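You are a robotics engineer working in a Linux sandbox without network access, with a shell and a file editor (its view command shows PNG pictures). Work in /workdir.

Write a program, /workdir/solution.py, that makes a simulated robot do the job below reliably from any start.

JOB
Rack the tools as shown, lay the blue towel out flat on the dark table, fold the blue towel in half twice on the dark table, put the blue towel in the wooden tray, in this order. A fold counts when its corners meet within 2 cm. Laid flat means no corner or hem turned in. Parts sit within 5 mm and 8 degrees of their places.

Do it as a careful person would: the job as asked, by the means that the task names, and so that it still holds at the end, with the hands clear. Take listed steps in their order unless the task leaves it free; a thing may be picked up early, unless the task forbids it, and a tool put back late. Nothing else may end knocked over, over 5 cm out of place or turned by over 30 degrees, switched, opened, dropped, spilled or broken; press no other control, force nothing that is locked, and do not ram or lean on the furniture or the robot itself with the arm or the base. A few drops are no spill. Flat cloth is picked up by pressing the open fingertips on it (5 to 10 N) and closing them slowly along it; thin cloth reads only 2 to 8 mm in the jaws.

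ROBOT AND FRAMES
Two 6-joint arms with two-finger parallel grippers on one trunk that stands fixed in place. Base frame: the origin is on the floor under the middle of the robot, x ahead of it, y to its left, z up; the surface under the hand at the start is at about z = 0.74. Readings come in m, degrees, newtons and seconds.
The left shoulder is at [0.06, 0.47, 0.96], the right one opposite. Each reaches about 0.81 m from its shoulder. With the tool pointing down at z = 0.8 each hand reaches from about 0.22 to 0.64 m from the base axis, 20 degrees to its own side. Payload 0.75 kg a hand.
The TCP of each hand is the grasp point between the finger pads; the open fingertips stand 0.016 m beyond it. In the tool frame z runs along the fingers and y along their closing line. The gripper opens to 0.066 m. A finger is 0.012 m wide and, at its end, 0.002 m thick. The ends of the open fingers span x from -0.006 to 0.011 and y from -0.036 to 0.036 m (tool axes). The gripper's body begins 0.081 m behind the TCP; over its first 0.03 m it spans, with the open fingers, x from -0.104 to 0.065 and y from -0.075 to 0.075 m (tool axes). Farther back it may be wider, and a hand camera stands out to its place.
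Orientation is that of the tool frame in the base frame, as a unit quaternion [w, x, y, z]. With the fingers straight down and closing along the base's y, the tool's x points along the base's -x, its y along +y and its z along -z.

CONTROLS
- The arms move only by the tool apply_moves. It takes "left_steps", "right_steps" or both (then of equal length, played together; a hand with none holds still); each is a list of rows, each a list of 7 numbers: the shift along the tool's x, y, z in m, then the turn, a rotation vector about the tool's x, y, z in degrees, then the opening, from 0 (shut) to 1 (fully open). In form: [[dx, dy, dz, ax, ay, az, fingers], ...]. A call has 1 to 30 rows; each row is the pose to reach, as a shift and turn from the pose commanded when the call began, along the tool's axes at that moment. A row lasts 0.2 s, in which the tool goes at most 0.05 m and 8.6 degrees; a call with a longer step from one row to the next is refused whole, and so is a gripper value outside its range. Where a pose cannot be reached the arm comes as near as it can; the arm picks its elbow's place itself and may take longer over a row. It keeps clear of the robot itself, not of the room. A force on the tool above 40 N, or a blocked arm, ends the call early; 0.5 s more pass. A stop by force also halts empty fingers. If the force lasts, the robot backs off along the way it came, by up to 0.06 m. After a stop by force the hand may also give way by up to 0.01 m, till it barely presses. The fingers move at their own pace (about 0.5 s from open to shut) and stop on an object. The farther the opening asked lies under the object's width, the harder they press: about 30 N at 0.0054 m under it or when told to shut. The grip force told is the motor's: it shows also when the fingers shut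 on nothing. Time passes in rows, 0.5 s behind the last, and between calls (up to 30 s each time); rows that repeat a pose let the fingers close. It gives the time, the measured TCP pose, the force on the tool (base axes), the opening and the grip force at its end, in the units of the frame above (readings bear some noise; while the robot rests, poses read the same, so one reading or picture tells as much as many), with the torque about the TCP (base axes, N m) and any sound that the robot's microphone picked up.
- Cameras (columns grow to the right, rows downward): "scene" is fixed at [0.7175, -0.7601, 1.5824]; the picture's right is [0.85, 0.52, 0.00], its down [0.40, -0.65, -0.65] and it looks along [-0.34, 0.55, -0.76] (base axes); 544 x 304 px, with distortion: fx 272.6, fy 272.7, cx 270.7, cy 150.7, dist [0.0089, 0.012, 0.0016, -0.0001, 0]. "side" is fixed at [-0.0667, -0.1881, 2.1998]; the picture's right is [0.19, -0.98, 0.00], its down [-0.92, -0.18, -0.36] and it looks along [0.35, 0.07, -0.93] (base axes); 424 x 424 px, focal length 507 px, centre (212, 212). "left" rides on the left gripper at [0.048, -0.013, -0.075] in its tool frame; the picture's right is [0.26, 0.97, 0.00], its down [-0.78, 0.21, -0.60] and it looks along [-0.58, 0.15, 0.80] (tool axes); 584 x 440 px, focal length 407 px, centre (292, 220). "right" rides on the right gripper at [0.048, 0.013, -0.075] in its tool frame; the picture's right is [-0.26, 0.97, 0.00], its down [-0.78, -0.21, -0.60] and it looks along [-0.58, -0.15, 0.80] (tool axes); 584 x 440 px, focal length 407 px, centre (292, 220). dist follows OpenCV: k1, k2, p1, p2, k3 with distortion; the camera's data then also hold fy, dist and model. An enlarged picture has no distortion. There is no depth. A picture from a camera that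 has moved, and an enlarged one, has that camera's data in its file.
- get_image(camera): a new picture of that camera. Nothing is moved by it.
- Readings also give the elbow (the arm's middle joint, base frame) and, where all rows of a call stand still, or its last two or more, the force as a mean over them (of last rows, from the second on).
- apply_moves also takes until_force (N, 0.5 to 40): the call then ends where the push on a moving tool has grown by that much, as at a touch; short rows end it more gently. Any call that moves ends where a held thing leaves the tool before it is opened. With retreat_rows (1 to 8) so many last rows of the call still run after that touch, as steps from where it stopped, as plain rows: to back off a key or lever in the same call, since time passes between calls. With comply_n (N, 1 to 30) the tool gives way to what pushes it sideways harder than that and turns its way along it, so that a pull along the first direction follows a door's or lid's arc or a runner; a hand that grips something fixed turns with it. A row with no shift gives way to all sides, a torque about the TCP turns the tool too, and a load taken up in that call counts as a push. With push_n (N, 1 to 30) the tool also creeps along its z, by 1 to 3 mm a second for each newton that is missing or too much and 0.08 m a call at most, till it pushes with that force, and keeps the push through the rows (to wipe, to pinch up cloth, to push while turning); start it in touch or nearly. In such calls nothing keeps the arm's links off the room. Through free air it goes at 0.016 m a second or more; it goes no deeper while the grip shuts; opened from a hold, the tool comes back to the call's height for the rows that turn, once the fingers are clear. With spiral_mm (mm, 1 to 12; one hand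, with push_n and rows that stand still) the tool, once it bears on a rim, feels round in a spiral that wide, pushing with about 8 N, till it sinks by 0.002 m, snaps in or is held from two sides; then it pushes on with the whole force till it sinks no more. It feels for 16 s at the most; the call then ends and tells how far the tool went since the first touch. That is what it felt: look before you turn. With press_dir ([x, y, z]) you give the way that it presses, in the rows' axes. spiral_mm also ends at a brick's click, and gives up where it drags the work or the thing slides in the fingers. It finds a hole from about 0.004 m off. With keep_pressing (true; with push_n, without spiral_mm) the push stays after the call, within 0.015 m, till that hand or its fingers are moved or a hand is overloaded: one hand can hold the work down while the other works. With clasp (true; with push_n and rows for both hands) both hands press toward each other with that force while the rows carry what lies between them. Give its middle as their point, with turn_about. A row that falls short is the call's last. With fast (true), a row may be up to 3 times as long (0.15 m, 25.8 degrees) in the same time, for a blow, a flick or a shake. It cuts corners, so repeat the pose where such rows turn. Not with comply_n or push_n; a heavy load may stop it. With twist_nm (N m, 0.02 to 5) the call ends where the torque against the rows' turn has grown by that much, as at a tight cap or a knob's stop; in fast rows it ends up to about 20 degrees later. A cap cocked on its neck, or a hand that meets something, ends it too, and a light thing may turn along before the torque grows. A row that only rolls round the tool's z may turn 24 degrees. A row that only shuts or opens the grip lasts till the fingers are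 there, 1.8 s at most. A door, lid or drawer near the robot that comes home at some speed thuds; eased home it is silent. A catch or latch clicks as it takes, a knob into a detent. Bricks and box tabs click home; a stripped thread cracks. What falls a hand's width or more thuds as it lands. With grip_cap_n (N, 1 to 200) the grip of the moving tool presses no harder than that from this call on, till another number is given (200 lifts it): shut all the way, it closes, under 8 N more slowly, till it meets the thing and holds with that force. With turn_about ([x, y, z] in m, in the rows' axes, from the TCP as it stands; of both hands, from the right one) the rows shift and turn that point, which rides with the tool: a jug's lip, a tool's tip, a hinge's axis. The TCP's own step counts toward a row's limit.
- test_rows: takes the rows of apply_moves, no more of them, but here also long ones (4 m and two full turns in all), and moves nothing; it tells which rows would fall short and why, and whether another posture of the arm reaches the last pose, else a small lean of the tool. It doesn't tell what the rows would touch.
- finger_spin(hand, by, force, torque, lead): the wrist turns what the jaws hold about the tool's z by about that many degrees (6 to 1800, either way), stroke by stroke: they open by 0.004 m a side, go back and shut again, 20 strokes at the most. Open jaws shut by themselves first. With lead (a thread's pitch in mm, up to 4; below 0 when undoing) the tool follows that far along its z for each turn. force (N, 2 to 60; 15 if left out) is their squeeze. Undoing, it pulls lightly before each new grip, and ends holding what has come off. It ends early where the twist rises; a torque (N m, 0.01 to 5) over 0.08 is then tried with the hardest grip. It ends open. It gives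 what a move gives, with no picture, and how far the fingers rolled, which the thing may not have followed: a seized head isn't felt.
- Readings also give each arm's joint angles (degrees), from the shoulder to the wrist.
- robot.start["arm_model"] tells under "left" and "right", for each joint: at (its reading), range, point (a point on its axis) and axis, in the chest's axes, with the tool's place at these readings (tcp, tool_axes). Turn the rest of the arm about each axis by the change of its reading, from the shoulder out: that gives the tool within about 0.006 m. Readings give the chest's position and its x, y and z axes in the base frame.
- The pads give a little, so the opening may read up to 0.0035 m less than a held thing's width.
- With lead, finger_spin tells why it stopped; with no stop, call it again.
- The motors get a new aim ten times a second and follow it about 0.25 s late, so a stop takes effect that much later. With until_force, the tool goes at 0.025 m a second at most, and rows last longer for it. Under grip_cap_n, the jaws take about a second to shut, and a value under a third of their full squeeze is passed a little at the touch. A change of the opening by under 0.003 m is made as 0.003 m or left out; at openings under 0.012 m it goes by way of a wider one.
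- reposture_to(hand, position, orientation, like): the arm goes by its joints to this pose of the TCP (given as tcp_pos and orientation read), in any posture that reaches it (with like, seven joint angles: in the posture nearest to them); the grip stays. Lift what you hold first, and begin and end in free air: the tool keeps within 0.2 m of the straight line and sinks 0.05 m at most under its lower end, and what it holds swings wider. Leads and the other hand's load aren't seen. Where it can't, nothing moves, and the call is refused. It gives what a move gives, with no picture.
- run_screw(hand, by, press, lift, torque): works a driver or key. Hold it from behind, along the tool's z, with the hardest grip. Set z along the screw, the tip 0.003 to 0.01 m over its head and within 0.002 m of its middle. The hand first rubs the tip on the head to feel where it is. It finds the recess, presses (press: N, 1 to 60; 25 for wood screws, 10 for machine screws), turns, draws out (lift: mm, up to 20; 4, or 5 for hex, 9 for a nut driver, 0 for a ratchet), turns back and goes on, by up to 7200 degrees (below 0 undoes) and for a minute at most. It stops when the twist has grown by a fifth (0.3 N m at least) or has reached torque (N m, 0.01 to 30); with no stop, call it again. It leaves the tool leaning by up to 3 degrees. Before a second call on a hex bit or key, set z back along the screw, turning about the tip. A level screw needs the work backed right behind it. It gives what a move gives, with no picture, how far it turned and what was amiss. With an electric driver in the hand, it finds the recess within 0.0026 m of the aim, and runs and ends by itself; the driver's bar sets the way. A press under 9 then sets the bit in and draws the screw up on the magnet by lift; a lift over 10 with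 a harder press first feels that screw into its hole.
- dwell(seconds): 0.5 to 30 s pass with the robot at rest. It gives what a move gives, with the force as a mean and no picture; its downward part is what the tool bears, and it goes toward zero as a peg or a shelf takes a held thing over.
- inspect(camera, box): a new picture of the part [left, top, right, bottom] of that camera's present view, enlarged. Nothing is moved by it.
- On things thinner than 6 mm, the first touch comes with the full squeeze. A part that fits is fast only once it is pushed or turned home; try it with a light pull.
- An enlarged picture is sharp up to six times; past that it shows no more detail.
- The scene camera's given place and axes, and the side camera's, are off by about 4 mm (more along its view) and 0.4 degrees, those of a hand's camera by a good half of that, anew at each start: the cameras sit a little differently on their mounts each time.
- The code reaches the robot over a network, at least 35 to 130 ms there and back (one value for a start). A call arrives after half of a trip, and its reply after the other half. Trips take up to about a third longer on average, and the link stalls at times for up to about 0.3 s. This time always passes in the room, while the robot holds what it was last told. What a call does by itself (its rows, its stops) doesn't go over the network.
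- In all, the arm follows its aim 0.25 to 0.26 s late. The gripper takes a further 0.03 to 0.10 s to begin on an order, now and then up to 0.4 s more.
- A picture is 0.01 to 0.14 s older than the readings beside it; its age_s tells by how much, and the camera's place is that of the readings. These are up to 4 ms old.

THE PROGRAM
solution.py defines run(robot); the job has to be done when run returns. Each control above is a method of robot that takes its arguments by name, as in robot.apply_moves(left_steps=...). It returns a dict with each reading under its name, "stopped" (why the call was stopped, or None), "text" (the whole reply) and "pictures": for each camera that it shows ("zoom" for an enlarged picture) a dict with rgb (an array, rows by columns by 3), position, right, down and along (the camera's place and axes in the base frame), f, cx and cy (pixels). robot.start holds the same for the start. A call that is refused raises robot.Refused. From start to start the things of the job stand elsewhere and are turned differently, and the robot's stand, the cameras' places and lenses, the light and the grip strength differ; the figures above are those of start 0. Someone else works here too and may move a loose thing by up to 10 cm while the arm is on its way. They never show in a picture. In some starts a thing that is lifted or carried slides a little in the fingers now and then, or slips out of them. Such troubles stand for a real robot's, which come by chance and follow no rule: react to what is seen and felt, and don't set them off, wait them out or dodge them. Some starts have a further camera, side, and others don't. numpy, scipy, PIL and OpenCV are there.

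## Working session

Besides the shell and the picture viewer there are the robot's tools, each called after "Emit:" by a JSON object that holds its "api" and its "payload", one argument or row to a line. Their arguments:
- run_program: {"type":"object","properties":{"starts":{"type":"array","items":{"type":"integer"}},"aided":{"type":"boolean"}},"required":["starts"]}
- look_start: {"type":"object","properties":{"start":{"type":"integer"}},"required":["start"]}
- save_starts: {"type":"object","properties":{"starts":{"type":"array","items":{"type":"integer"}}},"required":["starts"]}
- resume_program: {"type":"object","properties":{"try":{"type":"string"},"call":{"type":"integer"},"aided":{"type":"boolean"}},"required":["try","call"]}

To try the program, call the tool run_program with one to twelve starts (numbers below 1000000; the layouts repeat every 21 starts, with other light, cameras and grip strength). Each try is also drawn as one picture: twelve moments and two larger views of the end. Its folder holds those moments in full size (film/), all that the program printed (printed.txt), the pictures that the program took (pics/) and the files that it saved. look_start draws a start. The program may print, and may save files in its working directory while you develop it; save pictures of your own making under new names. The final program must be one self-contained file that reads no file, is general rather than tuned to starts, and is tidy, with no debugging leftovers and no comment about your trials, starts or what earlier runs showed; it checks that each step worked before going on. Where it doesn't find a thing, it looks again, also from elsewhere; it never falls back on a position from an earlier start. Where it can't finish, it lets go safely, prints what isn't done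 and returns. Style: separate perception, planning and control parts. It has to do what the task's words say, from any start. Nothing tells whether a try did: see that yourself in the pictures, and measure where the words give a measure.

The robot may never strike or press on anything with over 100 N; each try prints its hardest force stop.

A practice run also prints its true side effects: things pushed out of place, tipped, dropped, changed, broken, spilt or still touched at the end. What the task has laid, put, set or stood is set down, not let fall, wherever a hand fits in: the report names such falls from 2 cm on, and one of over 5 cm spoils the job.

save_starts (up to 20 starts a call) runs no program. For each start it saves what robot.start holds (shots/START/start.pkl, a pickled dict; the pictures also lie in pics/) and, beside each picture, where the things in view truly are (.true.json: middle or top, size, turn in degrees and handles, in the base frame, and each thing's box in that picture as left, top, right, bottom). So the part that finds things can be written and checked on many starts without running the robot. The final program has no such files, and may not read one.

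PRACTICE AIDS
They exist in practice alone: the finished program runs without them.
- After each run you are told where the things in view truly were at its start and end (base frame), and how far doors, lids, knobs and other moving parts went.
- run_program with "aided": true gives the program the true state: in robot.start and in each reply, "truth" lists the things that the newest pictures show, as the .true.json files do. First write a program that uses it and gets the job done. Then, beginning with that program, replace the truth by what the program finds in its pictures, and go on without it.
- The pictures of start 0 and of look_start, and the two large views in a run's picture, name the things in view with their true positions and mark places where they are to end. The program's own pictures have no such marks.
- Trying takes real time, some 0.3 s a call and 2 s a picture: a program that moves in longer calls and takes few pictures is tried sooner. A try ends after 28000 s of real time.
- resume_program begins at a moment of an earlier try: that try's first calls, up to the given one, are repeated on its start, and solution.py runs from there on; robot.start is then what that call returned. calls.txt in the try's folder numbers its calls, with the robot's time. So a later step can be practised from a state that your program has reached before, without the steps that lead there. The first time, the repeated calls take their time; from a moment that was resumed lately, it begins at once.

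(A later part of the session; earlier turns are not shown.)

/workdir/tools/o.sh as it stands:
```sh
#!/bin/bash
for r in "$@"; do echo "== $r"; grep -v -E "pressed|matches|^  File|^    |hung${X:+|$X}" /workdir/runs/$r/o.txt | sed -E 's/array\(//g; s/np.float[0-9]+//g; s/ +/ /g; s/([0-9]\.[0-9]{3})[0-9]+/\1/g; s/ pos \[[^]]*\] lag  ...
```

Emit:
{"api": "run_program", "payload": {
  "starts": [5,14,25,26,35,39,47,56,68,77,89,98],
  "aided": true
}}

```text
start 5: the program ran to its end; ended at 167 s after 103 calls; force stops 0; side effects: bar towel on the floor; picture: runs/050_start5/film.png
truly, at the start (base frame, m): tool stand middle [0.597, 0.318, 0.766], turned -91.0 degrees; small shaker middle [0.485, 0.576, 0.789], turned 4.0 degrees; copper jigger middle [0.478, 0.213, 0.776], turned 84.0 degrees; walnut muddler middle [0.361, 0.4, 0.816], turned -65.0 degrees; short bar spoon middle [0.304, 0.413, 0.757], turned -87.0 degrees; strainer top middle [0.469, 0.411, 0.764], turned 60.0 degrees; shaker cap middle [0.407, 0.491, 0.751], turned 174.0 degrees; blue towel middle [0.644, -0.284, 0.76], its own corners [[0.679, -0.314, 0.741], [0.74, -0.245, 0.741], [0.662, -0.233, 0.786], [0.547, -0.405, 0.742]], 23% lying open; dark table top [0.63, 0.0, 0.74], turned -90.0 degrees; wooden tray top [0.386, -0.382, 0.746], turned -87.0 degrees; spoon rest middle [0.304, 0.418, 0.748], turned -87.0 degrees
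truly, at the end (base frame, m): tool stand middle [0.597, 0.318, 0.766], turned -91.0 degrees; small shaker middle [0.485, 0.576, 0.789], turned 4.0 degrees; copper jigger middle [0.478, 0.213, 0.776], turned 84.0 degrees; walnut muddler middle [0.361, 0.4, 0.816], turned -65.0 degrees; short bar spoon middle [0.304, 0.413, 0.757], turned -87.0 degrees; strainer top middle [0.469, 0.411, 0.764], turned 60.0 degrees; shaker cap middle [0.407, 0.491, 0.751], turned 174.0 degrees; blue towel middle [0.227, 0.069, 0.031], its own corners [[0.227, 0.239, 0.001], [0.097, 0.17, 0.047], [0.215, -0.015, 0.047], [0.3, 0.028, 0.001]], 37% lying open; dark table top [0.63, 0.0, 0.74], turned -90.0 degrees; wooden tray top [0.386, -0.382, 0.746], turned -87.0 degrees; spoon rest middle [0.304, 0.418, 0.748], turned -87.0 degrees; wooden tray middle [0.386, -0.382, 0.755], turned -87.0 degrees
e "solution.py", line 2479, in spread
    towel = self.map_towel()
  File "solution.py", line 2176, in map_towel
    raise Trouble("the towel is not found")
<run_path>.Trouble: the towel is not found

wall 470 cpu 3

start 14: the program ran to its end; ended at 575 s after 318 calls; force stops 0; side effects: none; picture: runs/050_start14/film.png
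truly, at the start (base frame, m): tool stand middle [0.61, 0.401, 0.766], turned 94.0 degrees; small shaker middle [0.394, 0.551, 0.789], turned 128.0 degrees; copper jigger middle [0.36, 0.415, 0.776], turned -30.0 degrees; walnut muddler middle [0.629, 0.554, 0.816], turned -174.0 degrees; short bar spoon middle [0.285, 0.378, 0.757], turned -90.0 degrees; strainer top middle [0.457, 0.412, 0.764], turned -64.0 degrees; shaker cap middle [0.456, 0.268, 0.751], turned 134.0 degrees; blue towel middle [0.626, -0.235, 0.76], its own corners [[0.631, -0.317, 0.744], [0.729, -0.297, 0.741], [0.647, -0.231, 0.798], [0.505, -0.257, 0.741]], 23% lying open; dark table top [0.63, 0.1, 0.74], turned -90.0 degrees; wooden tray top [0.372, -0.237, 0.746], turned -88.0 degrees; wooden tray middle [0.372, -0.237, 0.755], turned -88.0 degrees; spoon rest middle [0.285, 0.382, 0.748], turned -90.0 degrees
truly, at the end (base frame, m): tool stand middle [0.61, 0.401, 0.766], turned 94.0 degrees; small shaker middle [0.394, 0.551, 0.789], turned 128.0 degrees; copper jigger middle [0.36, 0.415, 0.776], turned -30.0 degrees; walnut muddler middle [0.629, 0.554, 0.816], turned -174.0 degrees; short bar spoon middle [0.285, 0.378, 0.757], turned -90.0 degrees; strainer top middle [0.457, 0.412, 0.764], turned -64.0 degrees; shaker cap middle [0.495, 0.306, 0.751], turned 140.0 degrees; blue towel middle [0.39, -0.191, 0.764], its own corners [[0.353, -0.132, 0.759], [0.386, -0.099, 0.742], [0.507, -0.075, 0.749], [0.339, -0.182, 0.747]], 31% lying open; dark table top [0.63, 0.1, 0.74], turned -90.0 degrees; wooden tray top [0.372, -0.237, 0.746], turned -88.0 degrees; spoon rest middle [0.285, 0.382, 0.748], turned -90.0 degrees; wooden tray middle [0.372, -0.237, 0.755], turned -88.0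 degrees
variant 4
wall 1554 cpu 8

start 25: the program ran to its end; ended at 471 s after 267 calls; force stops 0; side effects: none; picture: runs/050_start25/film.png
truly, at the start (base frame, m): tool stand middle [0.583, 0.441, 0.766], turned 70.0 degrees; small shaker middle [0.453, 0.499, 0.789], turned -90.0 degrees; copper jigger middle [0.37, 0.49, 0.776], turned -103.0 degrees; walnut muddler middle [0.312, 0.558, 0.816], turned -27.0 degrees; short bar spoon middle [0.292, 0.31, 0.757], turned -90.0 degrees; strainer top middle [0.447, 0.381, 0.764], turned 92.0 degrees; shaker cap middle [0.551, 0.163, 0.751], turned 43.0 degrees; blue towel middle [0.629, -0.228, 0.762], its own corners [[0.642, -0.298, 0.748], [0.732, -0.254, 0.741], [0.711, -0.175, 0.741], [0.541, -0.28, 0.741]], 20% lying open; dark table top [0.63, 0.05, 0.74], turned -90.0 degrees; wooden tray top [0.367, -0.27, 0.746], turned -90.0 degrees; spoon rest middle [0.292, 0.315, 0.748], turned -90.0 degrees; wooden tray middle [0.367, -0.27, 0.755], turned -90.0 degrees
truly, at the end (base frame, m): tool stand middle [0.583, 0.441, 0.766], turned 70.0 degrees; small shaker middle [0.453, 0.499, 0.789], turned -90.0 degrees; copper jigger middle [0.37, 0.49, 0.776], turned -103.0 degrees; walnut muddler middle [0.312, 0.558, 0.816], turned -27.0 degrees; short bar spoon middle [0.292, 0.31, 0.757], turned -90.0 degrees; strainer top middle [0.447, 0.381, 0.764], turned 92.0 degrees; shaker cap middle [0.566, 0.163, 0.751], turned 42.0 degrees; blue towel middle [0.356, -0.227, 0.761], its own corners [[0.397, -0.095, 0.741], [0.293, -0.178, 0.768], [0.273, -0.177, 0.747], [0.43, -0.118, 0.786]], 30% lying open; dark table top [0.63, 0.05, 0.74], turned -90.0 degrees; wooden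 tray top [0.367, -0.27, 0.746], turned -90.0 degrees; spoon rest middle [0.292, 0.315, 0.748], turned -90.0 degrees; wooden tray middle [0.367, -0.27, 0.755], turned -90.0 degrees
variant 2
wall 1268 cpu 9

start 26: the program ran to its end; ended at 452 s after 282 calls; force stops 0; side effects: bar towel is still touched; picture: runs/050_start26/film.png
truly, at the start (base frame, m): tool stand middle [0.597, 0.318, 0.766], turned -91.0 degrees; small shaker middle [0.485, 0.576, 0.789], turned 4.0 degrees; copper jigger middle [0.478, 0.213, 0.776], turned 84.0 degrees; walnut muddler middle [0.361, 0.4, 0.816], turned -65.0 degrees; short bar spoon middle [0.304, 0.413, 0.757], turned -87.0 degrees; strainer top middle [0.469, 0.411, 0.764], turned 60.0 degrees; shaker cap middle [0.407, 0.491, 0.751], turned 174.0 degrees; blue towel middle [0.644, -0.284, 0.76], its own corners [[0.679, -0.314, 0.741], [0.74, -0.245, 0.741], [0.662, -0.233, 0.786], [0.547, -0.405, 0.742]], 23% lying open; dark table top [0.63, 0.0, 0.74], turned -90.0 degrees; wooden tray top [0.386, -0.382, 0.746], turned -87.0 degrees; wooden tray middle [0.386, -0.382, 0.755], turned -87.0 degrees; spoon rest middle [0.304, 0.418, 0.748], turned -87.0 degrees
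truly, at the end (base frame, m): tool stand middle [0.597, 0.318, 0.766], turned -91.0 degrees; small shaker middle [0.485, 0.576, 0.789], turned 4.0 degrees; copper jigger middle [0.478, 0.213, 0.776], turned 84.0 degrees; walnut muddler middle [0.361, 0.4, 0.816], turned -65.0 degrees; short bar spoon middle [0.304, 0.413, 0.757], turned -87.0 degrees; strainer top middle [0.469, 0.411, 0.764], turned 60.0 degrees; shaker cap middle [0.407, 0.491, 0.751], turned 174.0 degrees; blue towel middle [0.344, -0.037, 0.754], its own corners [[0.254, 0.149, 0.763], [0.477, 0.142, 0.745], [0.456, -0.229, 0.741], [0.254, -0.206, 0.766]], 79% lying open; dark table top [0.63, 0.0, 0.74], turned -90.0 degrees; wooden tray top [0.386, -0.382, 0.746], turned -87.0 degrees; wooden tray middle [0.386, -0.382, 0.755], turned -87.0 degrees; spoon rest middle [0.304, 0.418, 0.748], turned -87.0 degrees
wall 1057 cpu 12

start 35: the program ran to its end; ended at 451 s after 265 calls; force stops 0; side effects: bar towel is still touched; picture: runs/050_start35/film.png
truly, at the start (base frame, m): tool stand middle [0.61, 0.401, 0.766], turned 94.0 degrees; small shaker middle [0.394, 0.551, 0.789], turned 128.0 degrees; copper jigger middle [0.361, 0.415, 0.776], turned -30.0 degrees; walnut muddler middle [0.629, 0.554, 0.816], turned -174.0 degrees; short bar spoon middle [0.285, 0.377, 0.757], turned -90.0 degrees; strainer top middle [0.457, 0.412, 0.764], turned -64.0 degrees; shaker cap middle [0.456, 0.268, 0.751], turned 134.0 degrees; blue towel middle [0.626, -0.236, 0.76], its own corners [[0.63, -0.317, 0.744], [0.729, -0.297, 0.741], [0.647, -0.232, 0.798], [0.505, -0.258, 0.741]], 23% lying open; dark table top [0.63, 0.1, 0.74], turned -90.0 degrees; wooden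 tray top [0.372, -0.237, 0.746], turned -88.0 degrees; wooden tray middle [0.372, -0.237, 0.755], turned -88.0 degrees; spoon rest middle [0.285, 0.382, 0.748], turned -90.0 degrees
truly, at the end (base frame, m): tool stand middle [0.61, 0.401, 0.766], turned 94.0 degrees; small shaker middle [0.394, 0.551, 0.789], turned 128.0 degrees; copper jigger middle [0.361, 0.415, 0.776], turned -30.0 degrees; walnut muddler middle [0.629, 0.554, 0.816], turned -174.0 degrees; short bar spoon middle [0.285, 0.377, 0.757], turned -90.0 degrees; strainer top middle [0.457, 0.412, 0.764], turned -64.0 degrees; shaker cap middle [0.517, 0.523, 0.751], turned 135.0 degrees; blue towel middle [0.336, 0.081, 0.737], its own corners [[0.455, 0.039, 0.748], [0.232, -0.055, 0.71], [0.238, 0.235, 0.674], [0.413, 0.232, 0.741]], 71% lying open; dark table top [0.63, 0.1, 0.74], turned -90.0 degrees; wooden tray top [0.372, -0.237, 0.746], turned -88.0 degrees; spoon rest middle [0.285, 0.382, 0.748], turned -90.0 degrees; wooden tray middle [0.372, -0.237, 0.755], turned -88.0 degrees; leaflet middle [0.851, 0.315, 0.873], turned -100.0 degrees
wall 1188 cpu 8

start 39: the program ran to its end; ended at 475 s after 299 calls; force stops 0; side effects: none; picture: runs/050_start39/film.png
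truly, at the start (base frame, m): tool stand middle [0.559, 0.438, 0.766], turned -72.0 degrees; small shaker middle [0.523, 0.185, 0.789], turned -18.0 degrees; copper jigger middle [0.375, 0.421, 0.776], turned 101.0 degrees; walnut muddler middle [0.41, 0.535, 0.816], turned 24.0 degrees; short bar spoon middle [0.318, 0.263, 0.757], turned -82.0 degrees; strainer top middle [0.417, 0.233, 0.764], turned 6.0 degrees; shaker cap middle [0.339, 0.529, 0.751], turned -34.0 degrees; blue towel middle [0.632, -0.368, 0.76], its own corners [[0.662, -0.415, 0.741], [0.733, -0.332, 0.741], [0.726, -0.373, 0.766], [0.528, -0.458, 0.741]], 25% lying open; dark table top [0.63, 0.0, 0.74], turned -90.0 degrees; wooden tray top [0.39, -0.36, 0.746], turned -90.0 degrees; spoon rest middle [0.317, 0.268, 0.748], turned -82.0 degrees; leaflet middle [0.796, 0.251, 0.873], turned -103.0 degrees
truly, at the end (base frame, m): tool stand middle [0.559, 0.438, 0.766], turned -72.0 degrees; small shaker middle [0.525, 0.195, 0.789], turned -19.0 degrees; copper jigger middle [0.375, 0.421, 0.776], turned 101.0 degrees; walnut muddler middle [0.41, 0.535, 0.816], turned 24.0 degrees; short bar spoon middle [0.318, 0.263, 0.757], turned -82.0 degrees; strainer top middle [0.417, 0.233, 0.764], turned 6.0 degrees; shaker cap middle [0.339, 0.529, 0.751], turned -34.0 degrees; blue towel middle [0.395, -0.354, 0.751], its own corners [[0.472, -0.28, 0.747], [0.457, -0.265, 0.749], [0.461, -0.266, 0.751], [0.463, -0.267, 0.752]], 26% lying open; dark table top [0.63, 0.0, 0.74], turned -90.0 degrees; wooden tray top [0.39, -0.362, 0.746], turned -90.0 degrees; spoon rest middle [0.317, 0.268, 0.748], turned -82.0 degrees; wooden tray middle [0.39, -0.362, 0.755], turned -90.0 degrees
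variant 1
wall 1261 cpu 11

start 47: the program ran to its end; ended at 450 s after 279 calls; force stops 0; side effects: none; picture: runs/050_start47/film.png
truly, at the start (base frame, m): tool stand middle [0.597, 0.318, 0.766], turned -91.0 degrees; small shaker middle [0.485, 0.576, 0.789], turned 4.0 degrees; copper jigger middle [0.478, 0.213, 0.776], turned 84.0 degrees; walnut muddler middle [0.361, 0.4, 0.816], turned -65.0 degrees; short bar spoon middle [0.304, 0.413, 0.757], turned -87.0 degrees; strainer top middle [0.469, 0.411, 0.764], turned 60.0 degrees; shaker cap middle [0.407, 0.491, 0.751], turned 174.0 degrees; blue towel middle [0.644, -0.284, 0.76], its own corners [[0.679, -0.314, 0.741], [0.74, -0.245, 0.741], [0.662, -0.233, 0.786], [0.547, -0.405, 0.742]], 23% lying open; dark table top [0.63, 0.0, 0.74], turned -90.0 degrees; wooden tray top [0.386, -0.382, 0.746], turned -87.0 degrees; wooden tray middle [0.386, -0.382, 0.755], turned -87.0 degrees; spoon rest middle [0.304, 0.418, 0.748], turned -87.0 degrees
truly, at the end (base frame, m): tool stand middle [0.597, 0.318, 0.766], turned -91.0 degrees; small shaker middle [0.485, 0.576, 0.789], turned 4.0 degrees; copper jigger middle [0.478, 0.213, 0.776], turned 84.0 degrees; walnut muddler middle [0.361, 0.4, 0.816], turned -65.0 degrees; short bar spoon middle [0.304, 0.413, 0.757], turned -87.0 degrees; strainer top middle [0.469, 0.411, 0.764], turned 60.0 degrees; shaker cap middle [0.407, 0.491, 0.751], turned 174.0 degrees; blue towel middle [0.406, -0.032, 0.741], its own corners [[0.541, 0.155, 0.741], [0.268, 0.154, 0.741], [0.27, -0.22, 0.746], [0.538, -0.212, 0.758]], 100% lying open; dark table top [0.63, 0.0, 0.74], turned -90.0 degrees; wooden tray top [0.386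, -0.382, 0.746], turned -87.0 degrees; spoon rest middle [0.304, 0.418, 0.748], turned -87.0 degrees; wooden tray middle [0.386, -0.382, 0.755], turned -87.0 degrees
wall 1040 cpu 11

start 56: the program ran to its end; ended at 345 s after 208 calls; force stops 0; side effects: none; picture: runs/050_start56/film.png
truly, at the start (base frame, m): tool stand middle [0.61, 0.401, 0.766], turned 94.0 degrees; small shaker middle [0.394, 0.551, 0.789], turned 128.0 degrees; copper jigger middle [0.361, 0.415, 0.776], turned -30.0 degrees; walnut muddler middle [0.629, 0.554, 0.816], turned -174.0 degrees; short bar spoon middle [0.285, 0.377, 0.757], turned -90.0 degrees; strainer top middle [0.457, 0.412, 0.764], turned -64.0 degrees; shaker cap middle [0.456, 0.268, 0.751], turned 134.0 degrees; blue towel middle [0.626, -0.236, 0.76], its own corners [[0.63, -0.317, 0.744], [0.729, -0.297, 0.741], [0.647, -0.232, 0.798], [0.505, -0.258, 0.741]], 23% lying open; dark table top [0.63, 0.1, 0.74], turned -90.0 degrees; wooden tray top [0.372, -0.237, 0.746], turned -88.0 degrees; spoon rest middle [0.285, 0.382, 0.748], turned -90.0 degrees; wooden tray middle [0.372, -0.237, 0.755], turned -88.0 degrees
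truly, at the end (base frame, m): tool stand middle [0.61, 0.401, 0.766], turned 94.0 degrees; small shaker middle [0.394, 0.551, 0.789], turned 128.0 degrees; copper jigger middle [0.361, 0.415, 0.776], turned -30.0 degrees; walnut muddler middle [0.629, 0.554, 0.816], turned -174.0 degrees; short bar spoon middle [0.285, 0.377, 0.757], turned -90.0 degrees; strainer top middle [0.457, 0.412, 0.764], turned -64.0 degrees; shaker cap middle [0.506, 0.525, 0.751], turned 133.0 degrees; blue towel middle [0.385, -0.188, 0.762], its own corners [[0.322, -0.236, 0.747], [0.427, -0.094, 0.745], [0.474, -0.093, 0.741], [0.317, -0.136, 0.747]], 31% lying open; dark table top [0.63, 0.1, 0.74], turned -90.0 degrees; wooden tray top [0.372, -0.237, 0.746], turned -88.0 degrees; spoon rest middle [0.285, 0.382, 0.748], turned -90.0 degrees; wooden tray middle [0.372, -0.237, 0.755], turned -88.0 degrees
variant 0
wall 905 cpu 6

start 68: the program ran to its end; ended at 452 s after 288 calls; force stops 0; side effects: bar towel is still touched; picture: runs/050_start68/film.png
truly, at the start (base frame, m): tool stand middle [0.597, 0.318, 0.766], turned -91.0 degrees; small shaker middle [0.485, 0.576, 0.789], turned 4.0 degrees; copper jigger middle [0.478, 0.213, 0.776], turned 84.0 degrees; walnut muddler middle [0.361, 0.4, 0.816], turned -65.0 degrees; short bar spoon middle [0.304, 0.413, 0.757], turned -87.0 degrees; strainer top middle [0.469, 0.411, 0.764], turned 60.0 degrees; shaker cap middle [0.407, 0.491, 0.751], turned 174.0 degrees; blue towel middle [0.644, -0.284, 0.76], its own corners [[0.679, -0.314, 0.741], [0.74, -0.245, 0.741], [0.662, -0.233, 0.786], [0.547, -0.405, 0.742]], 23% lying open; dark table top [0.63, 0.0, 0.74], turned -90.0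 degrees; wooden tray top [0.386, -0.382, 0.746], turned -87.0 degrees; wooden tray middle [0.386, -0.382, 0.755], turned -87.0 degrees
truly, at the end (base frame, m): tool stand middle [0.597, 0.318, 0.766], turned -91.0 degrees; small shaker middle [0.485, 0.576, 0.789], turned 4.0 degrees; copper jigger middle [0.478, 0.213, 0.776], turned 84.0 degrees; walnut muddler middle [0.361, 0.4, 0.816], turned -65.0 degrees; short bar spoon middle [0.304, 0.413, 0.757], turned -87.0 degrees; strainer top middle [0.469, 0.411, 0.764], turned 60.0 degrees; shaker cap middle [0.407, 0.491, 0.751], turned 174.0 degrees; blue towel middle [0.346, -0.032, 0.751], its own corners [[0.253, 0.145, 0.758], [0.475, 0.15, 0.747], [0.468, -0.221, 0.757], [0.242, -0.186, 0.776]], 78% lying open; dark table top [0.63, 0.0, 0.74], turned -90.0 degrees; wooden tray top [0.386, -0.382, 0.746], turned -87.0 degrees; wooden tray middle [0.386, -0.382, 0.755], turned -87.0 degrees; spoon rest middle [0.304, 0.418, 0.748], turned -87.0 degrees
wall 1186 cpu 11

start 77: the program ran to its end; ended at 451 s after 211 calls; force stops 0; side effects: bar towel is still touched; picture: runs/050_start77/film.png
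truly, at the start (base frame, m): tool stand middle [0.61, 0.401, 0.766], turned 94.0 degrees; small shaker middle [0.394, 0.551, 0.789], turned 128.0 degrees; copper jigger middle [0.361, 0.415, 0.776], turned -30.0 degrees; walnut muddler middle [0.629, 0.554, 0.816], turned -174.0 degrees; short bar spoon middle [0.285, 0.377, 0.757], turned -90.0 degrees; strainer top middle [0.457, 0.412, 0.764], turned -64.0 degrees; shaker cap middle [0.456, 0.268, 0.751], turned 134.0 degrees; blue towel middle [0.626, -0.236, 0.76], its own corners [[0.63, -0.317, 0.744], [0.729, -0.297, 0.741], [0.647, -0.232, 0.798], [0.505, -0.258, 0.741]], 23% lying open; dark table top [0.63, 0.1, 0.74], turned -90.0 degrees; wooden tray top [0.372, -0.237, 0.746], turned -88.0 degrees; wooden tray middle [0.372, -0.237, 0.755], turned -88.0 degrees; spoon rest middle [0.285, 0.382, 0.748], turned -90.0 degrees
truly, at the end (base frame, m): tool stand middle [0.61, 0.401, 0.766], turned 94.0 degrees; small shaker middle [0.394, 0.551, 0.789], turned 128.0 degrees; copper jigger middle [0.361, 0.415, 0.776], turned -30.0 degrees; walnut muddler middle [0.629, 0.554, 0.816], turned -174.0 degrees; short bar spoon middle [0.285, 0.377, 0.757], turned -90.0 degrees; strainer top middle [0.457, 0.412, 0.764], turned -64.0 degrees; shaker cap middle [0.506, 0.523, 0.751], turned 135.0 degrees; blue towel middle [0.446, 0.064, 0.751], its own corners [[0.472, 0.251, 0.762], [0.307, 0.194, 0.741], [0.513, -0.072, 0.741], [0.49, -0.042, 0.746]], 46% lying open; dark table top [0.63, 0.1, 0.74], turned -90.0 degrees; wooden tray top [0.372, -0.237, 0.746], turned -88.0 degrees; wooden tray middle [0.372, -0.237, 0.755], turned -88.0 degrees; spoon rest middle [0.285, 0.382, 0.748], turned -90.0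 degrees; leaflet middle [0.851, 0.315, 0.873], turned -100.0 degrees
wall 1273 cpu 5

start 89: the program ran to its end; ended at 529 s after 335 calls; force stops 0; side effects: none; picture: runs/050_start89/film.png
truly, at the start (base frame, m): tool stand middle [0.597, 0.318, 0.766], turned -91.0 degrees; small shaker middle [0.485, 0.576, 0.789], turned 4.0 degrees; copper jigger middle [0.478, 0.213, 0.776], turned 84.0 degrees; walnut muddler middle [0.361, 0.4, 0.816], turned -65.0 degrees; short bar spoon middle [0.304, 0.413, 0.757], turned -87.0 degrees; strainer top middle [0.469, 0.411, 0.764], turned 60.0 degrees; shaker cap middle [0.407, 0.491, 0.751], turned 174.0 degrees; blue towel middle [0.644, -0.284, 0.76], its own corners [[0.679, -0.314, 0.741], [0.74, -0.245, 0.741], [0.662, -0.233, 0.786], [0.547, -0.405, 0.742]], 23% lying open; dark table top [0.63, 0.0, 0.74], turned -90.0 degrees; wooden tray top [0.386, -0.382, 0.746], turned -87.0 degrees; spoon rest middle [0.304, 0.418, 0.748], turned -87.0 degrees; wooden tray middle [0.386, -0.382, 0.755], turned -87.0 degrees
truly, at the end (base frame, m): tool stand middle [0.597, 0.318, 0.766], turned -91.0 degrees; small shaker middle [0.485, 0.576, 0.789], turned 4.0 degrees; copper jigger middle [0.478, 0.213, 0.776], turned 84.0 degrees; walnut muddler middle [0.361, 0.4, 0.816], turned -65.0 degrees; short bar spoon middle [0.304, 0.413, 0.757], turned -87.0 degrees; strainer top middle [0.469, 0.411, 0.764], turned 60.0 degrees; shaker cap middle [0.407, 0.491, 0.751], turned 174.0 degrees; blue towel middle [0.388, -0.378, 0.75], its own corners [[0.454, -0.294, 0.747], [0.445, -0.284, 0.751], [0.438, -0.279, 0.75], [0.437, -0.289, 0.752]], 27% lying open; dark table top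 [0.63, 0.0, 0.74], turned -90.0 degrees; wooden tray top [0.386, -0.382, 0.746], turned -87.0 degrees; wooden tray middle [0.386, -0.382, 0.755], turned -87.0 degrees; spoon rest middle [0.304, 0.418, 0.748], turned -87.0 degrees
variant 3
wall 1396 cpu 12

start 98: the program ran to its end; ended at 452 s after 194 calls; force stops 0; side effects: bar towel is still touched; picture: runs/050_start98/film.png
truly, at the start (base frame, m): tool stand middle [0.61, 0.401, 0.766], turned 94.0 degrees; small shaker middle [0.394, 0.551, 0.789], turned 128.0 degrees; copper jigger middle [0.361, 0.415, 0.776], turned -30.0 degrees; walnut muddler middle [0.629, 0.554, 0.816], turned -174.0 degrees; short bar spoon middle [0.285, 0.377, 0.757], turned -90.0 degrees; strainer top middle [0.457, 0.412, 0.764], turned -64.0 degrees; shaker cap middle [0.456, 0.268, 0.751], turned 134.0 degrees; blue towel middle [0.626, -0.236, 0.76], its own corners [[0.63, -0.317, 0.744], [0.729, -0.297, 0.741], [0.647, -0.232, 0.798], [0.505, -0.258, 0.741]], 23% lying open; dark table top [0.63, 0.1, 0.74], turned -90.0 degrees; wooden tray top [0.372, -0.237, 0.746], turned -88.0 degrees; wooden tray middle [0.372, -0.237, 0.755], turned -88.0 degrees; spoon rest middle [0.285, 0.382, 0.748], turned -90.0 degrees
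truly, at the end (base frame, m): tool stand middle [0.61, 0.401, 0.766], turned 94.0 degrees; small shaker middle [0.394, 0.551, 0.789], turned 128.0 degrees; copper jigger middle [0.361, 0.415, 0.776], turned -30.0 degrees; walnut muddler middle [0.629, 0.554, 0.816], turned -174.0 degrees; short bar spoon middle [0.285, 0.377, 0.757], turned -90.0 degrees; strainer top middle [0.457, 0.412, 0.764], turned -64.0 degrees; shaker cap middle [0.507, 0.525, 0.751], turned 136.0 degrees; blue towel middle [0.51, -0.024, 0.751], its own corners [[0.42, 0.119, 0.741], [0.387, 0.01, 0.741], [0.642, -0.131, 0.751], [0.485, -0.019, 0.761]], 30% lying open; dark table top [0.63, 0.1, 0.74], turned -90.0 degrees; wooden tray top [0.372, -0.237, 0.746], turned -88.0 degrees; wooden tray middle [0.372, -0.237, 0.755], turned -88.0 degrees; spoon rest middle [0.285, 0.382, 0.748], turned -90.0 degrees
wall 1328 cpu 4
```

```bash
cd /workdir; W=150 X="pinched|stretch|dipped|down|tip|hems|stripe|tray|tent|miss|gathered|spot" tools/o.sh 050_start5 050_start26 050_start47 050_start68 | sed 's/ 74[0-9]\]/]/g' | cut -c1-150
```

```text
== 050_start5
[4 6s] MAP share .232 misfit .076 un 15.35 [.274 .139] [2.9 .5 3.5] [679 -314] [740 -245] [662 -233 786] [547 -405] open .23
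[50 93s] MAP share .410 misfit .083 un 11.81 [.368 .161] [1.4 .7 3.3 1.8 1.7 2.5] [503 140 757] [521 149] [458 -11] [501 -196] open .41
[70 121s] edge [287 114 765] [323 135] [246 -39] [257 -193] open .4 [[243. 115. 760.] [246. -171. 763.]]
[75 128s] far L [.324 .133] [286 105] [323 134] [242 -44 739] [256 -194] open .41
[103 166s] Traceback most recent call last:
<run_path>.Trouble: the towel is not found

== 050_start26
[4 6s] MAP share .231 misfit .074 un 15.38 [.273 .138] [.5 2.9 3.8 2.4] [679 -314] [740 -245] [662 -233 786] [547 -405] open .23
[52 94s] MAP share .589 misfit .148 un 8.23 [.364 .280] [.3 2.2 1.3 2.8 1.9 3.3 2.6] [289 42] [521 165] [371 -118] [520 -224] open .61
[71 122s] edge [228 128] [453 107] [411 -152] [243 -185] open .71 [[243. 107. 761.] [244. -165. 761.]]
[76 129s] far L [.446 .105] [220 107 675] [445 107] [412 -153 751] [243 -187] open .72
[86 142s] far R [.441 -.196] [235 110 672] [446 109] [411 -154 750] [242 -212 700] open .66
[93 153s] pulled {'L': .101 .019 'R': .106 .011} [270 128] [538 124] [516 -134] [316 -232] open .85
[107 179s] MAP share .846 misfit .051 un 3.09 [.366 .282] [.4 .4 .3 1.5] [270 128] [539 127] [513 -139] [316 -232] open .86
[125 206s] edge [229 141] [454 151] [463 -219] [242 -193] open .88 [[242. 117. 761.] [244. -174. 763.]]
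[130 213s] far L [.458 .148] [230 139 681] [454 151] [462 -219] [243 -192] open .86
[140 228s] far R [.468 -.219 ] [231 143 685] [457 148] [468 -218] [251 -213 693] open .83
[147 238s] pulled {'L': .089 .009 'R': .079 .001} [270 160] [542 152] [548 -210] [271 -215] open 1.0
[160 258s] MAP share .985 misfit .009 un 1.05 [.379 .280] [.1 .3 1.0] [270 160] [539 156] [544 -215] [271 -215] open 1.0
[193 310s] MAP share .877 misfit .031 un 2.45 [.391 .269] [1.3 .3 .3 1.1 7.8] [250 164] [505 152] [478 -208] [255 -213] open .87
[200 320s] pulled {'L': .037 .001 'R': .053 -.006} [262 138] [538 147] [524 -212] [309 -236] open .89
[214 343s] MAP share .886 misfit .031 un 2.28 [.377 .281] [.4 .3 .6 3.3] [262 137] [535 153] [517 -212] [309 -236] open .91
[221 353s] pulled {'L': .02 .001 'R': .02 -.006} [270 133] [547 151] [532 -213] [322 -239] open .9
[234 374s] MAP share .893 misfit .032 un 2.15 [.377 .281] [.4 1.1 1.3 .4] [271 132] [545 153] [528 -215] [322 -239] open .91
[266 426s] MAP share .792 misfit .025 un 4.15 [.390 .234] [.5 .2 1.1 .7] [269 147] [501 147] [457 -209] [293 -229] open .79
[282 452s] time cap
== 050_start47
[4 6s] MAP share .231 misfit .074 un 15.38 [.273 .139] [.5 2.9] [679 -314] [740 -245] [662 -233 786] [547 -405] open .23
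[52 97s] MAP share .522 misfit .100 un 9.56 [.418 .210] [1.8 .7 .2 1.4 2.4] [344 85] [503 184] [333 -129] [523 -229 752] open .53
[70 123s] edge [386 57] [215 135 765] [231 -204] [463 -178] open .73 [[242. 123. 760.] [243. -181. 761.]]
[75 130s] far L [.41 .114] [385 59] [250 119 635] [235 -203] [463 -178] open .67
[85 144s] far R [.462 -.178] [386 58] [251 133 638] [237 -219 689] [461 -177] open .64
[91 155s] ! {'L hand out of reach approached as far as the arm can': 'row 14 row 14: joint 2 at its end 1 is at the shoulder; short by .002 m and .0 d
[92 155s] pulled {'L': .137 .006 'R': .085 -.001} [502 56] [264 164] [265 -194] [539 -171] open .85
[106 180s] MAP share .872 misfit .055 un 3.10 [.366 .278] [1.9 .3 .5 1.1 2.8] [503 63] [263 165] [266 -193] [538 -178] open .87
[113 191s] pulled {'L': .02 .003 'R': .02 -.004} [524 57] [281 168] [278 -193] [553 -177] open .87
[126 213s] MAP share .868 misfit .049 un 2.74 [.365 .278 ] [1.0 .7 .5 .9] [523 66] [281 168] [279 -190] [552 -182] open .88
[144 240s] edge [435 179] [227 157] [232 -210] [464 -192] open .82 [[243. 129. 760.] [243. -188. 763.]]
[149 247s] far L [.429 .178] [425 181] [263 127 662] [232 -209] [464 -192] open .8
[159 261s] far R [.462 -.195 ] [426 179] [259 138 662] [239 -217 685] [462 -193] open .77
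[166 272s] pulled {'L': .118 -.017 'R': .085 -.025} [540 155] [272 122] [265 -217] [542 -211] open .98
[179 294s] MAP share .962 misfit .020 un 1.13 [.376 .282 ] [.4 .3 .4] [540 158] [272 121] [264 -217] [538 -217] open 1.0
[208 339s] MAP share .905 misfit .030 un 1.91 [.379 .275] [.5 .3 1.0 1.2 15.1] [514 157] [248 153] [256 -222] [500 -190] open .92
[215 350s] pulled {'L': .034 .002 'R': .049 -.005} [547 151] [272 137] [308 -236] [549 -181] open .9
[232 378s] MAP share .897 misfit .029 un 2.06 [.377 .276] [.4 .3 .4 .6] [545 154] [272 137] [308 -236] [549 -178] open .91
[250 406s] edge [459 156] [234 153] [236 -218] [460 -208 759] open .86 [[245. 134. 763.] [244. -198. 763.]]
[255 413s] far L [.452 .156] [449 157] [254 136 671] [233 -217] [460 -208 759] open .84
[265 427s] far R [.462 -.213 ] [451 156] [248 144 672] [235 -223 687] [458 -209 759] open .81
[272 438s] pulled {'L': .095 .002 'R': .085 -.005} [542 152] [268 154] [270 -221] [540 -205 759] open 1.0
[279 450s] time cap
== 050_start68
[4 6s] MAP share .231 misfit .074 un 15.38 [.273 .139] [.4 3.1 2.4] [679 -314] [740 -245] [662 -233 786] [547 -405] open .23
[52 92s] MAP share .545 misfit .160 un 9.11 [.342 .264 ] [.3 2.4 2.4 2.0] [292 46] [525 151] [465 -86] [516 -198] open .55
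[71 120s] edge [235 120] [456 115] [457 -141] [233 -181 729] open .75 [[244. 99. 762.] [245. -164. 759.]]
[76 126s] far L [.453 .114 ] [223 109 675] [450 116] [457 -142] [233 -181 729] open .74
[86 140s] far R [.455 -.196] [244 110 672] [450 118] [456 -141] [231 -204 724] open .67
[93 150s] pulled {'L': .094 .015 'R': .092 .007} [264 124] [539 125] [542 -123 751] [321 -219] open .86
[107 176s] MAP share .839 misfit .031 un 3.22 [.349 .280] [.4 .5 .3 2.2] [265 124] [538 130] [542 -129] [321 -221] open .86
[126 203s] edge [231 125] [457 110] [444 -147] [240 -177 751] open .74 [[244. 104. 761.] [241. -164. 764.]]
[131 210s] far L [.456 .106] [222 110 676] [451 111] [444 -148] [240 -179 750] open .73
[141 224s] far R [.446 -.205] [240 113 673] [453 110] [444 -148] [232 -231 716] open .67
[148 234s] pulled {'L': .091 .023 'R': .101 .015} [265 125] [540 126] [544 -126] [317 -223 759] open .86
[162 260s] MAP share .849 misfit .031 un 3.01 [.351 .281] [.4 2.0 .3 .3] [265 125] [538 131] [542 -130] [320 -224 756] open .86
[181 288s] edge [226 123] [453 126] [456 -132] [250 -162] open .77 [[240. 105. 763.] [244. -162. 763.]]
[186 295s] far L [.450 .121] [219 106 673] [445 125] [458 -134] [250 -162] open .77
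[196 308s] far R [.465 -.192 ] [239 109 671] [448 124] [457 -134] [228 -189 713] open .7
[203 318s] pulled {'L': .097 .009 'R': .082 .001} [269 130] [543 125] [537 -124] [306 -229] open .87
[217 343s] MAP share .858 misfit .038 un 2.84 [.360 .282] [.5 1.1 .4 .3] [268 130] [541 130] [536 -129] [306 -229] open .87
[235 370s] edge [236 143] [461 126] [425 -119] [238 -199] open .73 [[244. 125. 760.] [244. -181. 763.]]
[240 376s] far L [.456 .124] [259 122 673] [452 127] [425 -119] [239 -198] open .71
[250 390s] far R [.44 -.178] [237 136 674] [453 127] [426 -123] [207 -191 668] open .67
[257 400s] pulled {'L': .091 .001 'R': .107 -.006} [264 127] [539 123] [533 -118] [274 -184 767] open .88
[271 426s] MAP share .861 misfit .028 un 2.78 [.342 .280] [.4 .3 1.1 .5] [265 126] [538 128] [532 -125] [274 -187 768] open .88
[288 452s] time cap
```

```bash
cd /workdir; for s in 14 25 39 56 89; do W=150 X="pinched|stretch|dipped|down|tip|hems|stripe|tent|miss|gathered|spot| far |pulled|edge|tray |variant" tools/o.sh 050_start$s | sed -E 's/ 74[0-9]\]/]/g; s/misfit //; s/share //' | awk '/FLAT/{f=1} f||/==/{print;next} {split($0,a,"open");printf "%s:%s ", $2,a[2]}' | cut -c1-140; done; for s in 35 77 98; do grep MAP runs/050_start$s/o.txt | awk '{printf "%s:%s ", $2,$NF}'; echo; done
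```

```text
== 050_start14
24s]: .23 173s]: .24 320s]: .4 399s]: .99 426s]: 1.0 [217 426s] FLAT
[249 471s] MAP .499 .012 un 1.03 [.376 .146] [.3 .1 .3 1.2] [294 268 757] [311 260 752] [298 -104] [296 -103] open .53
[249 471s] FOLD1 D01 19 D23 2 D03 371 D12 364 max 372
[287 535s] MAP .314 .066 un 13.73 [.220 .205] [2.0 .3 .7 1.4 4.0] [303 -84] [263 51 754] [251 105] [328 -45] open .32
[287 535s] FOLD2 D01 141 D23 169 D03 46 D12 57 max 196
[318 574s] MAP .300 .094 un 14.01 [.229 .210] [2.2 1.3 .7] [353 -132 759] [386 -99] [507 -75] [339 -182] open .31
[318 574s] TRAY D01 50 D23 199 D03 53 D12 124 max 199
== 050_start25
6s]: .2 208s]: .53 290s]: .99 323s]: .97 [166 323s] FLAT
[197 368s] MAP .500 .014 un 1.01 [.393 .145] [1.1 1.3 .4 .4] [288 216] [290 220 750] [287 -145 755] [330 -144 760] open .5
[197 368s] FOLD1 D01 10 D23 43 D03 363 D12 365 max 366
[235 428s] MAP .308 .048 un 13.85 [.216 .193] [.5 27.9 .3 1.4 2.3 3.5] [255 -25] [280 -94 751] [278 -101] [252 17] open .32
[235 428s] FOLD2 D01 74 D23 121 D03 42 D12 12 max 121
[267 470s] MAP .291 .078 un 14.18 [.277 .164] [3.7 3.0 1.6 .7 3.1] [397 -95] [293 -178 768] [273 -177] [430 -118 786] open .3
[267 470s] TRAY D01 136 D23 172 D03 60 D12 29 max 172
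== 050_start39
7s]: .25 92s]: .58 182s]: .79 218s]: .79 300s]: .98 334s]: .99 [199 334s] FLAT
[232 381s] MAP .490 .008 un 1.20 [.373 .144 ] [.3 .3 .4 .3] [299 133] [298 139] [301 -236] [303 -236] open .52
[232 381s] FOLD1 D01 6 D23 6 D03 369 D12 375 max 375
[268 437s] MAP .247 .009 un 15.05 [.188 .143] [.4 .5 .4 .5] [293 -26] [283 -30] [282 -32] [281 -34] open .25
[268 437s] FOLD2 D01 11 D23 2 D03 16 D12 3 max 16
[299 475s] MAP .258 .013 un 14.84 [.198 .145] [.3 .2 1.3 .9] [472 -280] [457 -265] [461 -266 751] [463 -267 752] open .26
[299 475s] TRAY D01 21 D23 2 D03 17 D12 5 max 21
== 050_start56
25s]: .23 121s]: .54 196s]: .97 [109 196s] FLAT
[139 238s] MAP .502 .008 un 9.97 [.382 .144] [.3 .4 .2 .9] [296 277] [300 272] [307 -101] [297 -94] open .52
[139 238s] FOLD1 D01 7 D23 13 D03 371 D12 373 max 378
[177 304s] MAP .267 .016 un 14.65 [.208 .147] [1.3 1.0 1.5 .5 2.8] [303 -85] [287 -60] [288 -61] [311 -82] open .27
[177 304s] FOLD2 D01 30 D23 31 D03 9 D12 7 max 33
[208 345s] MAP .307 .069 un 13.86 [.284 .155] [1.5 .5 4.0 2.8] [322 -236] [427 -94] [474 -93] [317 -136] open .31
[208 345s] TRAY D01 177 D23 163 D03 100 D12 47 max 209
== 050_start89
6s]: .23 106s]: .58 188s]: .87 269s]: .95 300s]: .94 383s]: 1.0 [234 383s] FLAT
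[265 426s] MAP .503 .009 un 9.93 [.385 .142] [.4 .2 .7 .4] [290 155] [290 156] [294 -220] [292 -210] open .5
[265 426s] FOLD1 D01 5 D23 10 D03 365 D12 376 max 376
[303 486s] MAP .267 .013 un 14.66 [.196 .148] [.3 .3 .3 1.8 1.7] [288 -3] [277 -15] [274 -18] [284 -15] open .27
[303 486s] FOLD2 D01 17 D23 11 D03 14 D12 4 max 21
[335 529s] MAP .257 .012 un 14.86 [.191 .149] [.3 .4 .3 .9] [454 -294] [445 -284 751] [438 -279 750] [437 -289 752] open .27
[335 529s] TRAY D01 14 D23 10 D03 18 D12 9 max 22
24s]:0.23 112s]:0.46 214s]:0.49 291s]:0.84 369s]:0.83 396s]:0.84 
24s]:0.23 223s]:0.27 416s]:0.48 
24s]:0.23 293s]:0.28 
```

```bash
cd /workdir/tools; cat top.py | head -30
```

```text
import sys
from lib import *
# top.py cols step radius run:calls
cols=int(sys.argv[1]);step=float(sys.argv[2]);rad=float(sys.argv[3]);ims=[];lab=[]
for a in sys.argv[4:]:
    run,calls=a.split(':');L,M,V=allviews(run)
    for g in calls.split(','):
        if '-' in g: a,b=g.split('-');vs=[V[c] for c in range(int(a),int(b or 9999)+1) if c in V]
        else: vs=[V[int(c)] for c in g.split('+')]
        t=[tr(v,'blue towel') for v in vs if tr(v,'blue towel')];t=t[-1] if t else None
        ch=Chart.around(t['centre'] if t else TowelMap(vs).centre,rad,step);P=ch.places();best=np.zeros(ch.shape);im=np.zeros(ch.shape+(3,),np.uint8)
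        for k,v in enumerate(vs):
            w=v.coverage(ch,.742,.4)*(1-.1*k);m=w>best;im[m]=v.flatten(v.rgb,ch,.742)[m];best=np.maximum(best,w)
        im=up(im)
        for k,p in enumerate(t['own_corners'] if t else []):
            q=tuple(int(x) for x in (np.array(ch.shape)-1-ch.cell(np.array(p)))[::-1]);cv2.circle(im,q,3,(0,0,255),1);cv2.putText(im,f'{k}:{(p[2]-.74)*1e3:.0f}',(q[0]+5,q[1]),0,.4,(0,0,255),1)
        ims.append(im);lab.append(f"{run.split('start')[1]}:{g}")
mont(ims,'/workdir/view/a.png',cols,1,lab)
```

```bash
cd /workdir/tools; rm -f ../view/a.png; python3 top.py 4 .0014 .235 050_start26:94-107,148-160,180-193,201-214 050_start47:114-126,167-179,216-232 050_start68:94-107,149-162,204-217 050_start35:225-240 050_start5:38-50 2>&1 | tail -3
```

```text
(no output)
```

View /workdir/view/a.png

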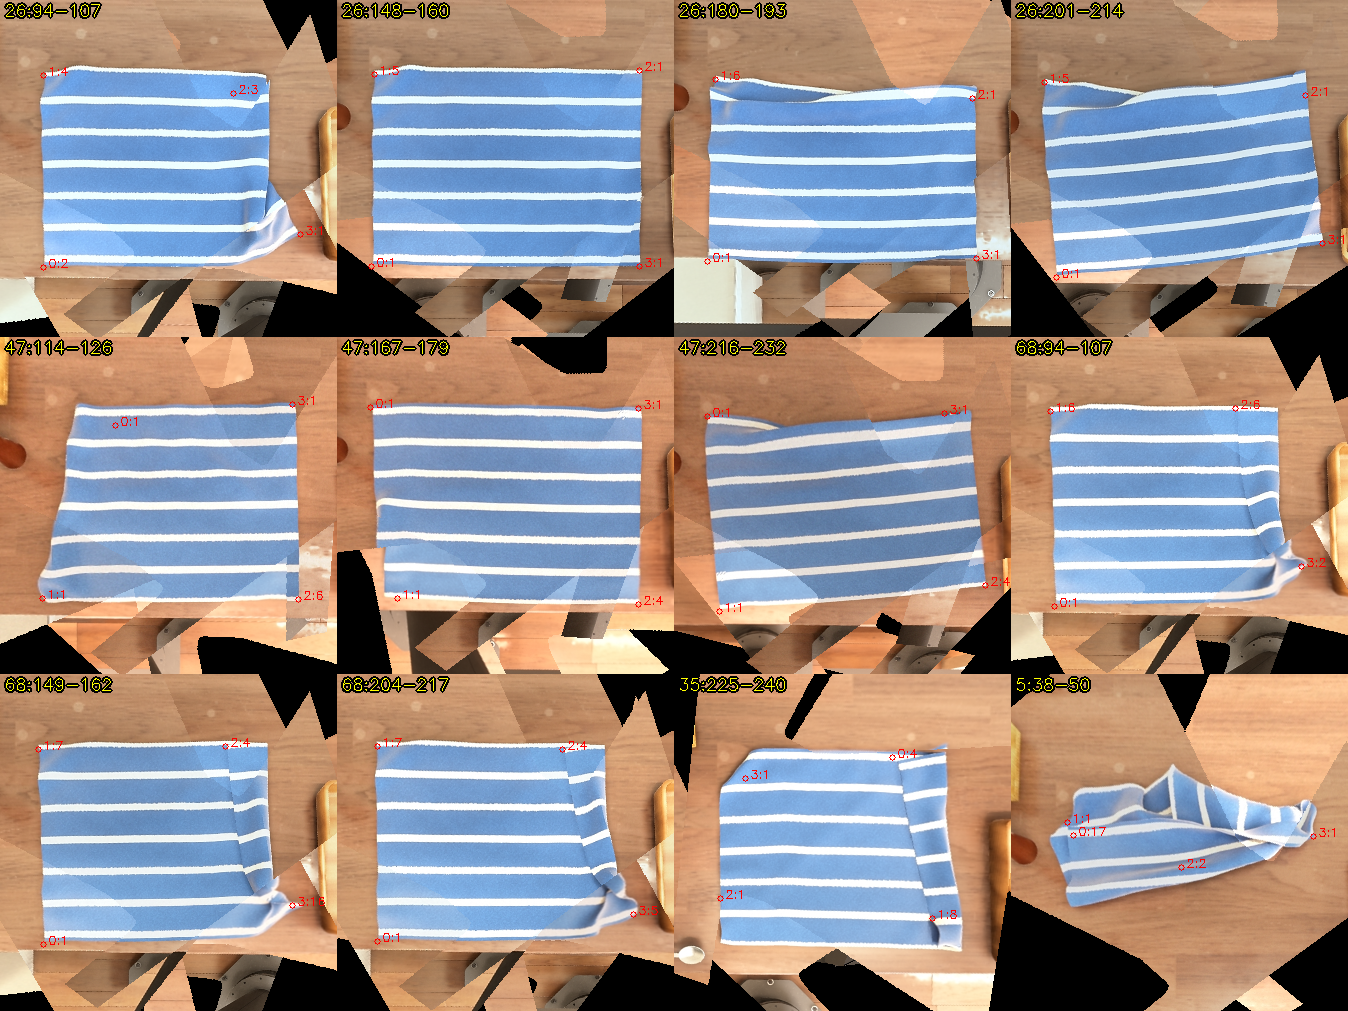

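```bash
cd /workdir; for s in 68 35 26; do W=210 X="dipped|down|tip|stripe|tent|miss|gathered|spot| far |pulled|edge|tray |variant|MAP|!" tools/o.sh 050_start$s | sed -E 's/ 74[0-9]\]/]/g; s/misfit //; s/share //; s/~ [^[]*//g' | grep -E "==|hems|stretch" | sed -E 's/\[[0-9]+ [0-9]+s\] stretch/ st/' | cut -c1-200 | tail -12; done
```

```text
== 050_start68
[52 92s] hems [.347 [[.294 .045] .293 [.549 -.190] 2.0] .333 [[.294 .045] .293 [.499 -.216] 2.0] .348 [[.294 .045] .293 [.513 -.210] 2.0]]
 st .263 .021 .268
[107 176s] hems [.346 [[.268 .122] .460 [.32  -.220] 2.0] .317 [[.544 -.187] .251 [.543 .129] .414] .317 [[.544 -.187] .251 [.543 .129] .414] .358 [[.268 .122] .460 [.323  -.219] 2.0]]
 st .264 .012 .270
[162 260s] hems [.348 [[.27  .123] .318 [.32  -.222] 2.0] .318 [[.547 -.189] .295 [.543 .129] .396] .318 [[.547 -.189] .295 [.543 .129] .396] .354 [[.27  .123] .318 [.312 -.218] 2.0]]
 st .264 .012 .272
[217 343s] hems [.365 [[.272 .129] .431 [.305 -.234] 1.121] .317 [[.543 -.188] .334 [.547 .128] .456] .259 [[.545 -.130] 2.0 [.547 .128] .456] .369 [[.272 .129] .431 [.305 -.234] 1.121]]
[271 426s] hems [.309 [[.543 .127 ] .438 [.540 -.182] 1.053] .335 [[.272 -.210] .282 [.269  .125] .527] .263 [[.546 -.124] 2.0 [.525 .127] 2.0] .335 [[.269  .125] .527 [.272 -.210] .282]]
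 st .306 .025 .310
== 050_start35
[57 112s] hems []
[104 214s] hems [.303 [[.315 .115] .217 [.518 -.110] 2.0] .272 [[.315 .115] .217 [.555 -.013] 2.0] .300 [[.315 .115] .217 [.545 -.078] 2.0] .253 [[.315 .115] .217 [.482 -.075 ] 2.0]]
 st .250 .022 .289
 st .254 .004 .289
[156 291s] hems [.309 [[.267 .254] .432 [.270 -.055] .648] .310 [[.267 .254] .432 [.270 -.055] .648] .276 [[.541 -.054 ] .299 [.535 .221] 2.0]]
 st .283 .025 .312
 st .300 .017 .312
 st .300 6.824e-05 .312
[227 396s] hems [.336 [[.288  .257] .343 [.28  -.078] .398] .299 [[.288  .257] .343 [.282 -.042] 2.0]]
 st .304 .020 .312
 st .304 -2.647e-06 .312
== 050_start26
[52 94s] hems [.345 [[.292 .042 ] .261 [.555 -.181] 2.0] .350 [[.292 .042 ] .261 [.523 -.221] 2.0] .315 [[.292 .042 ] .261 [.473 -.216] 2.0]]
 st .269 .004 .278
[107 179s] hems [.358 [[.315 -.229] .414 [.273 .126 ] .438] .309 [[.540 -.185] .337 [.540 .124 ] 2.0] .284 [[.540 -.185] .337 [.548 .099] 2.0] .366 [[.273 .126 ] .438 [.315 -.229] .414]]
[160 258s] hems [.372 [[.543 -.218] .302 [.543 .154] .989] .372 [[.543 -.218] .302 [.543 .154] .989] .370 [[.275 .155] 2.0 [.271 -.214] .146]]
[234 374s] hems [.363 [[.547 .152] .421 [.562 -.211] .433] .369 [[.326 -.236 ] 1.114 [.273 .130] 1.259]]
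[266 426s] hems [.374 [[.273 .145] .240 [.292 -.228] .489] .364 [[.490 -.216 ] .666 [.507 .148] 1.086] .374 [[.273 .145] .240 [.292 -.228] .489]]
```

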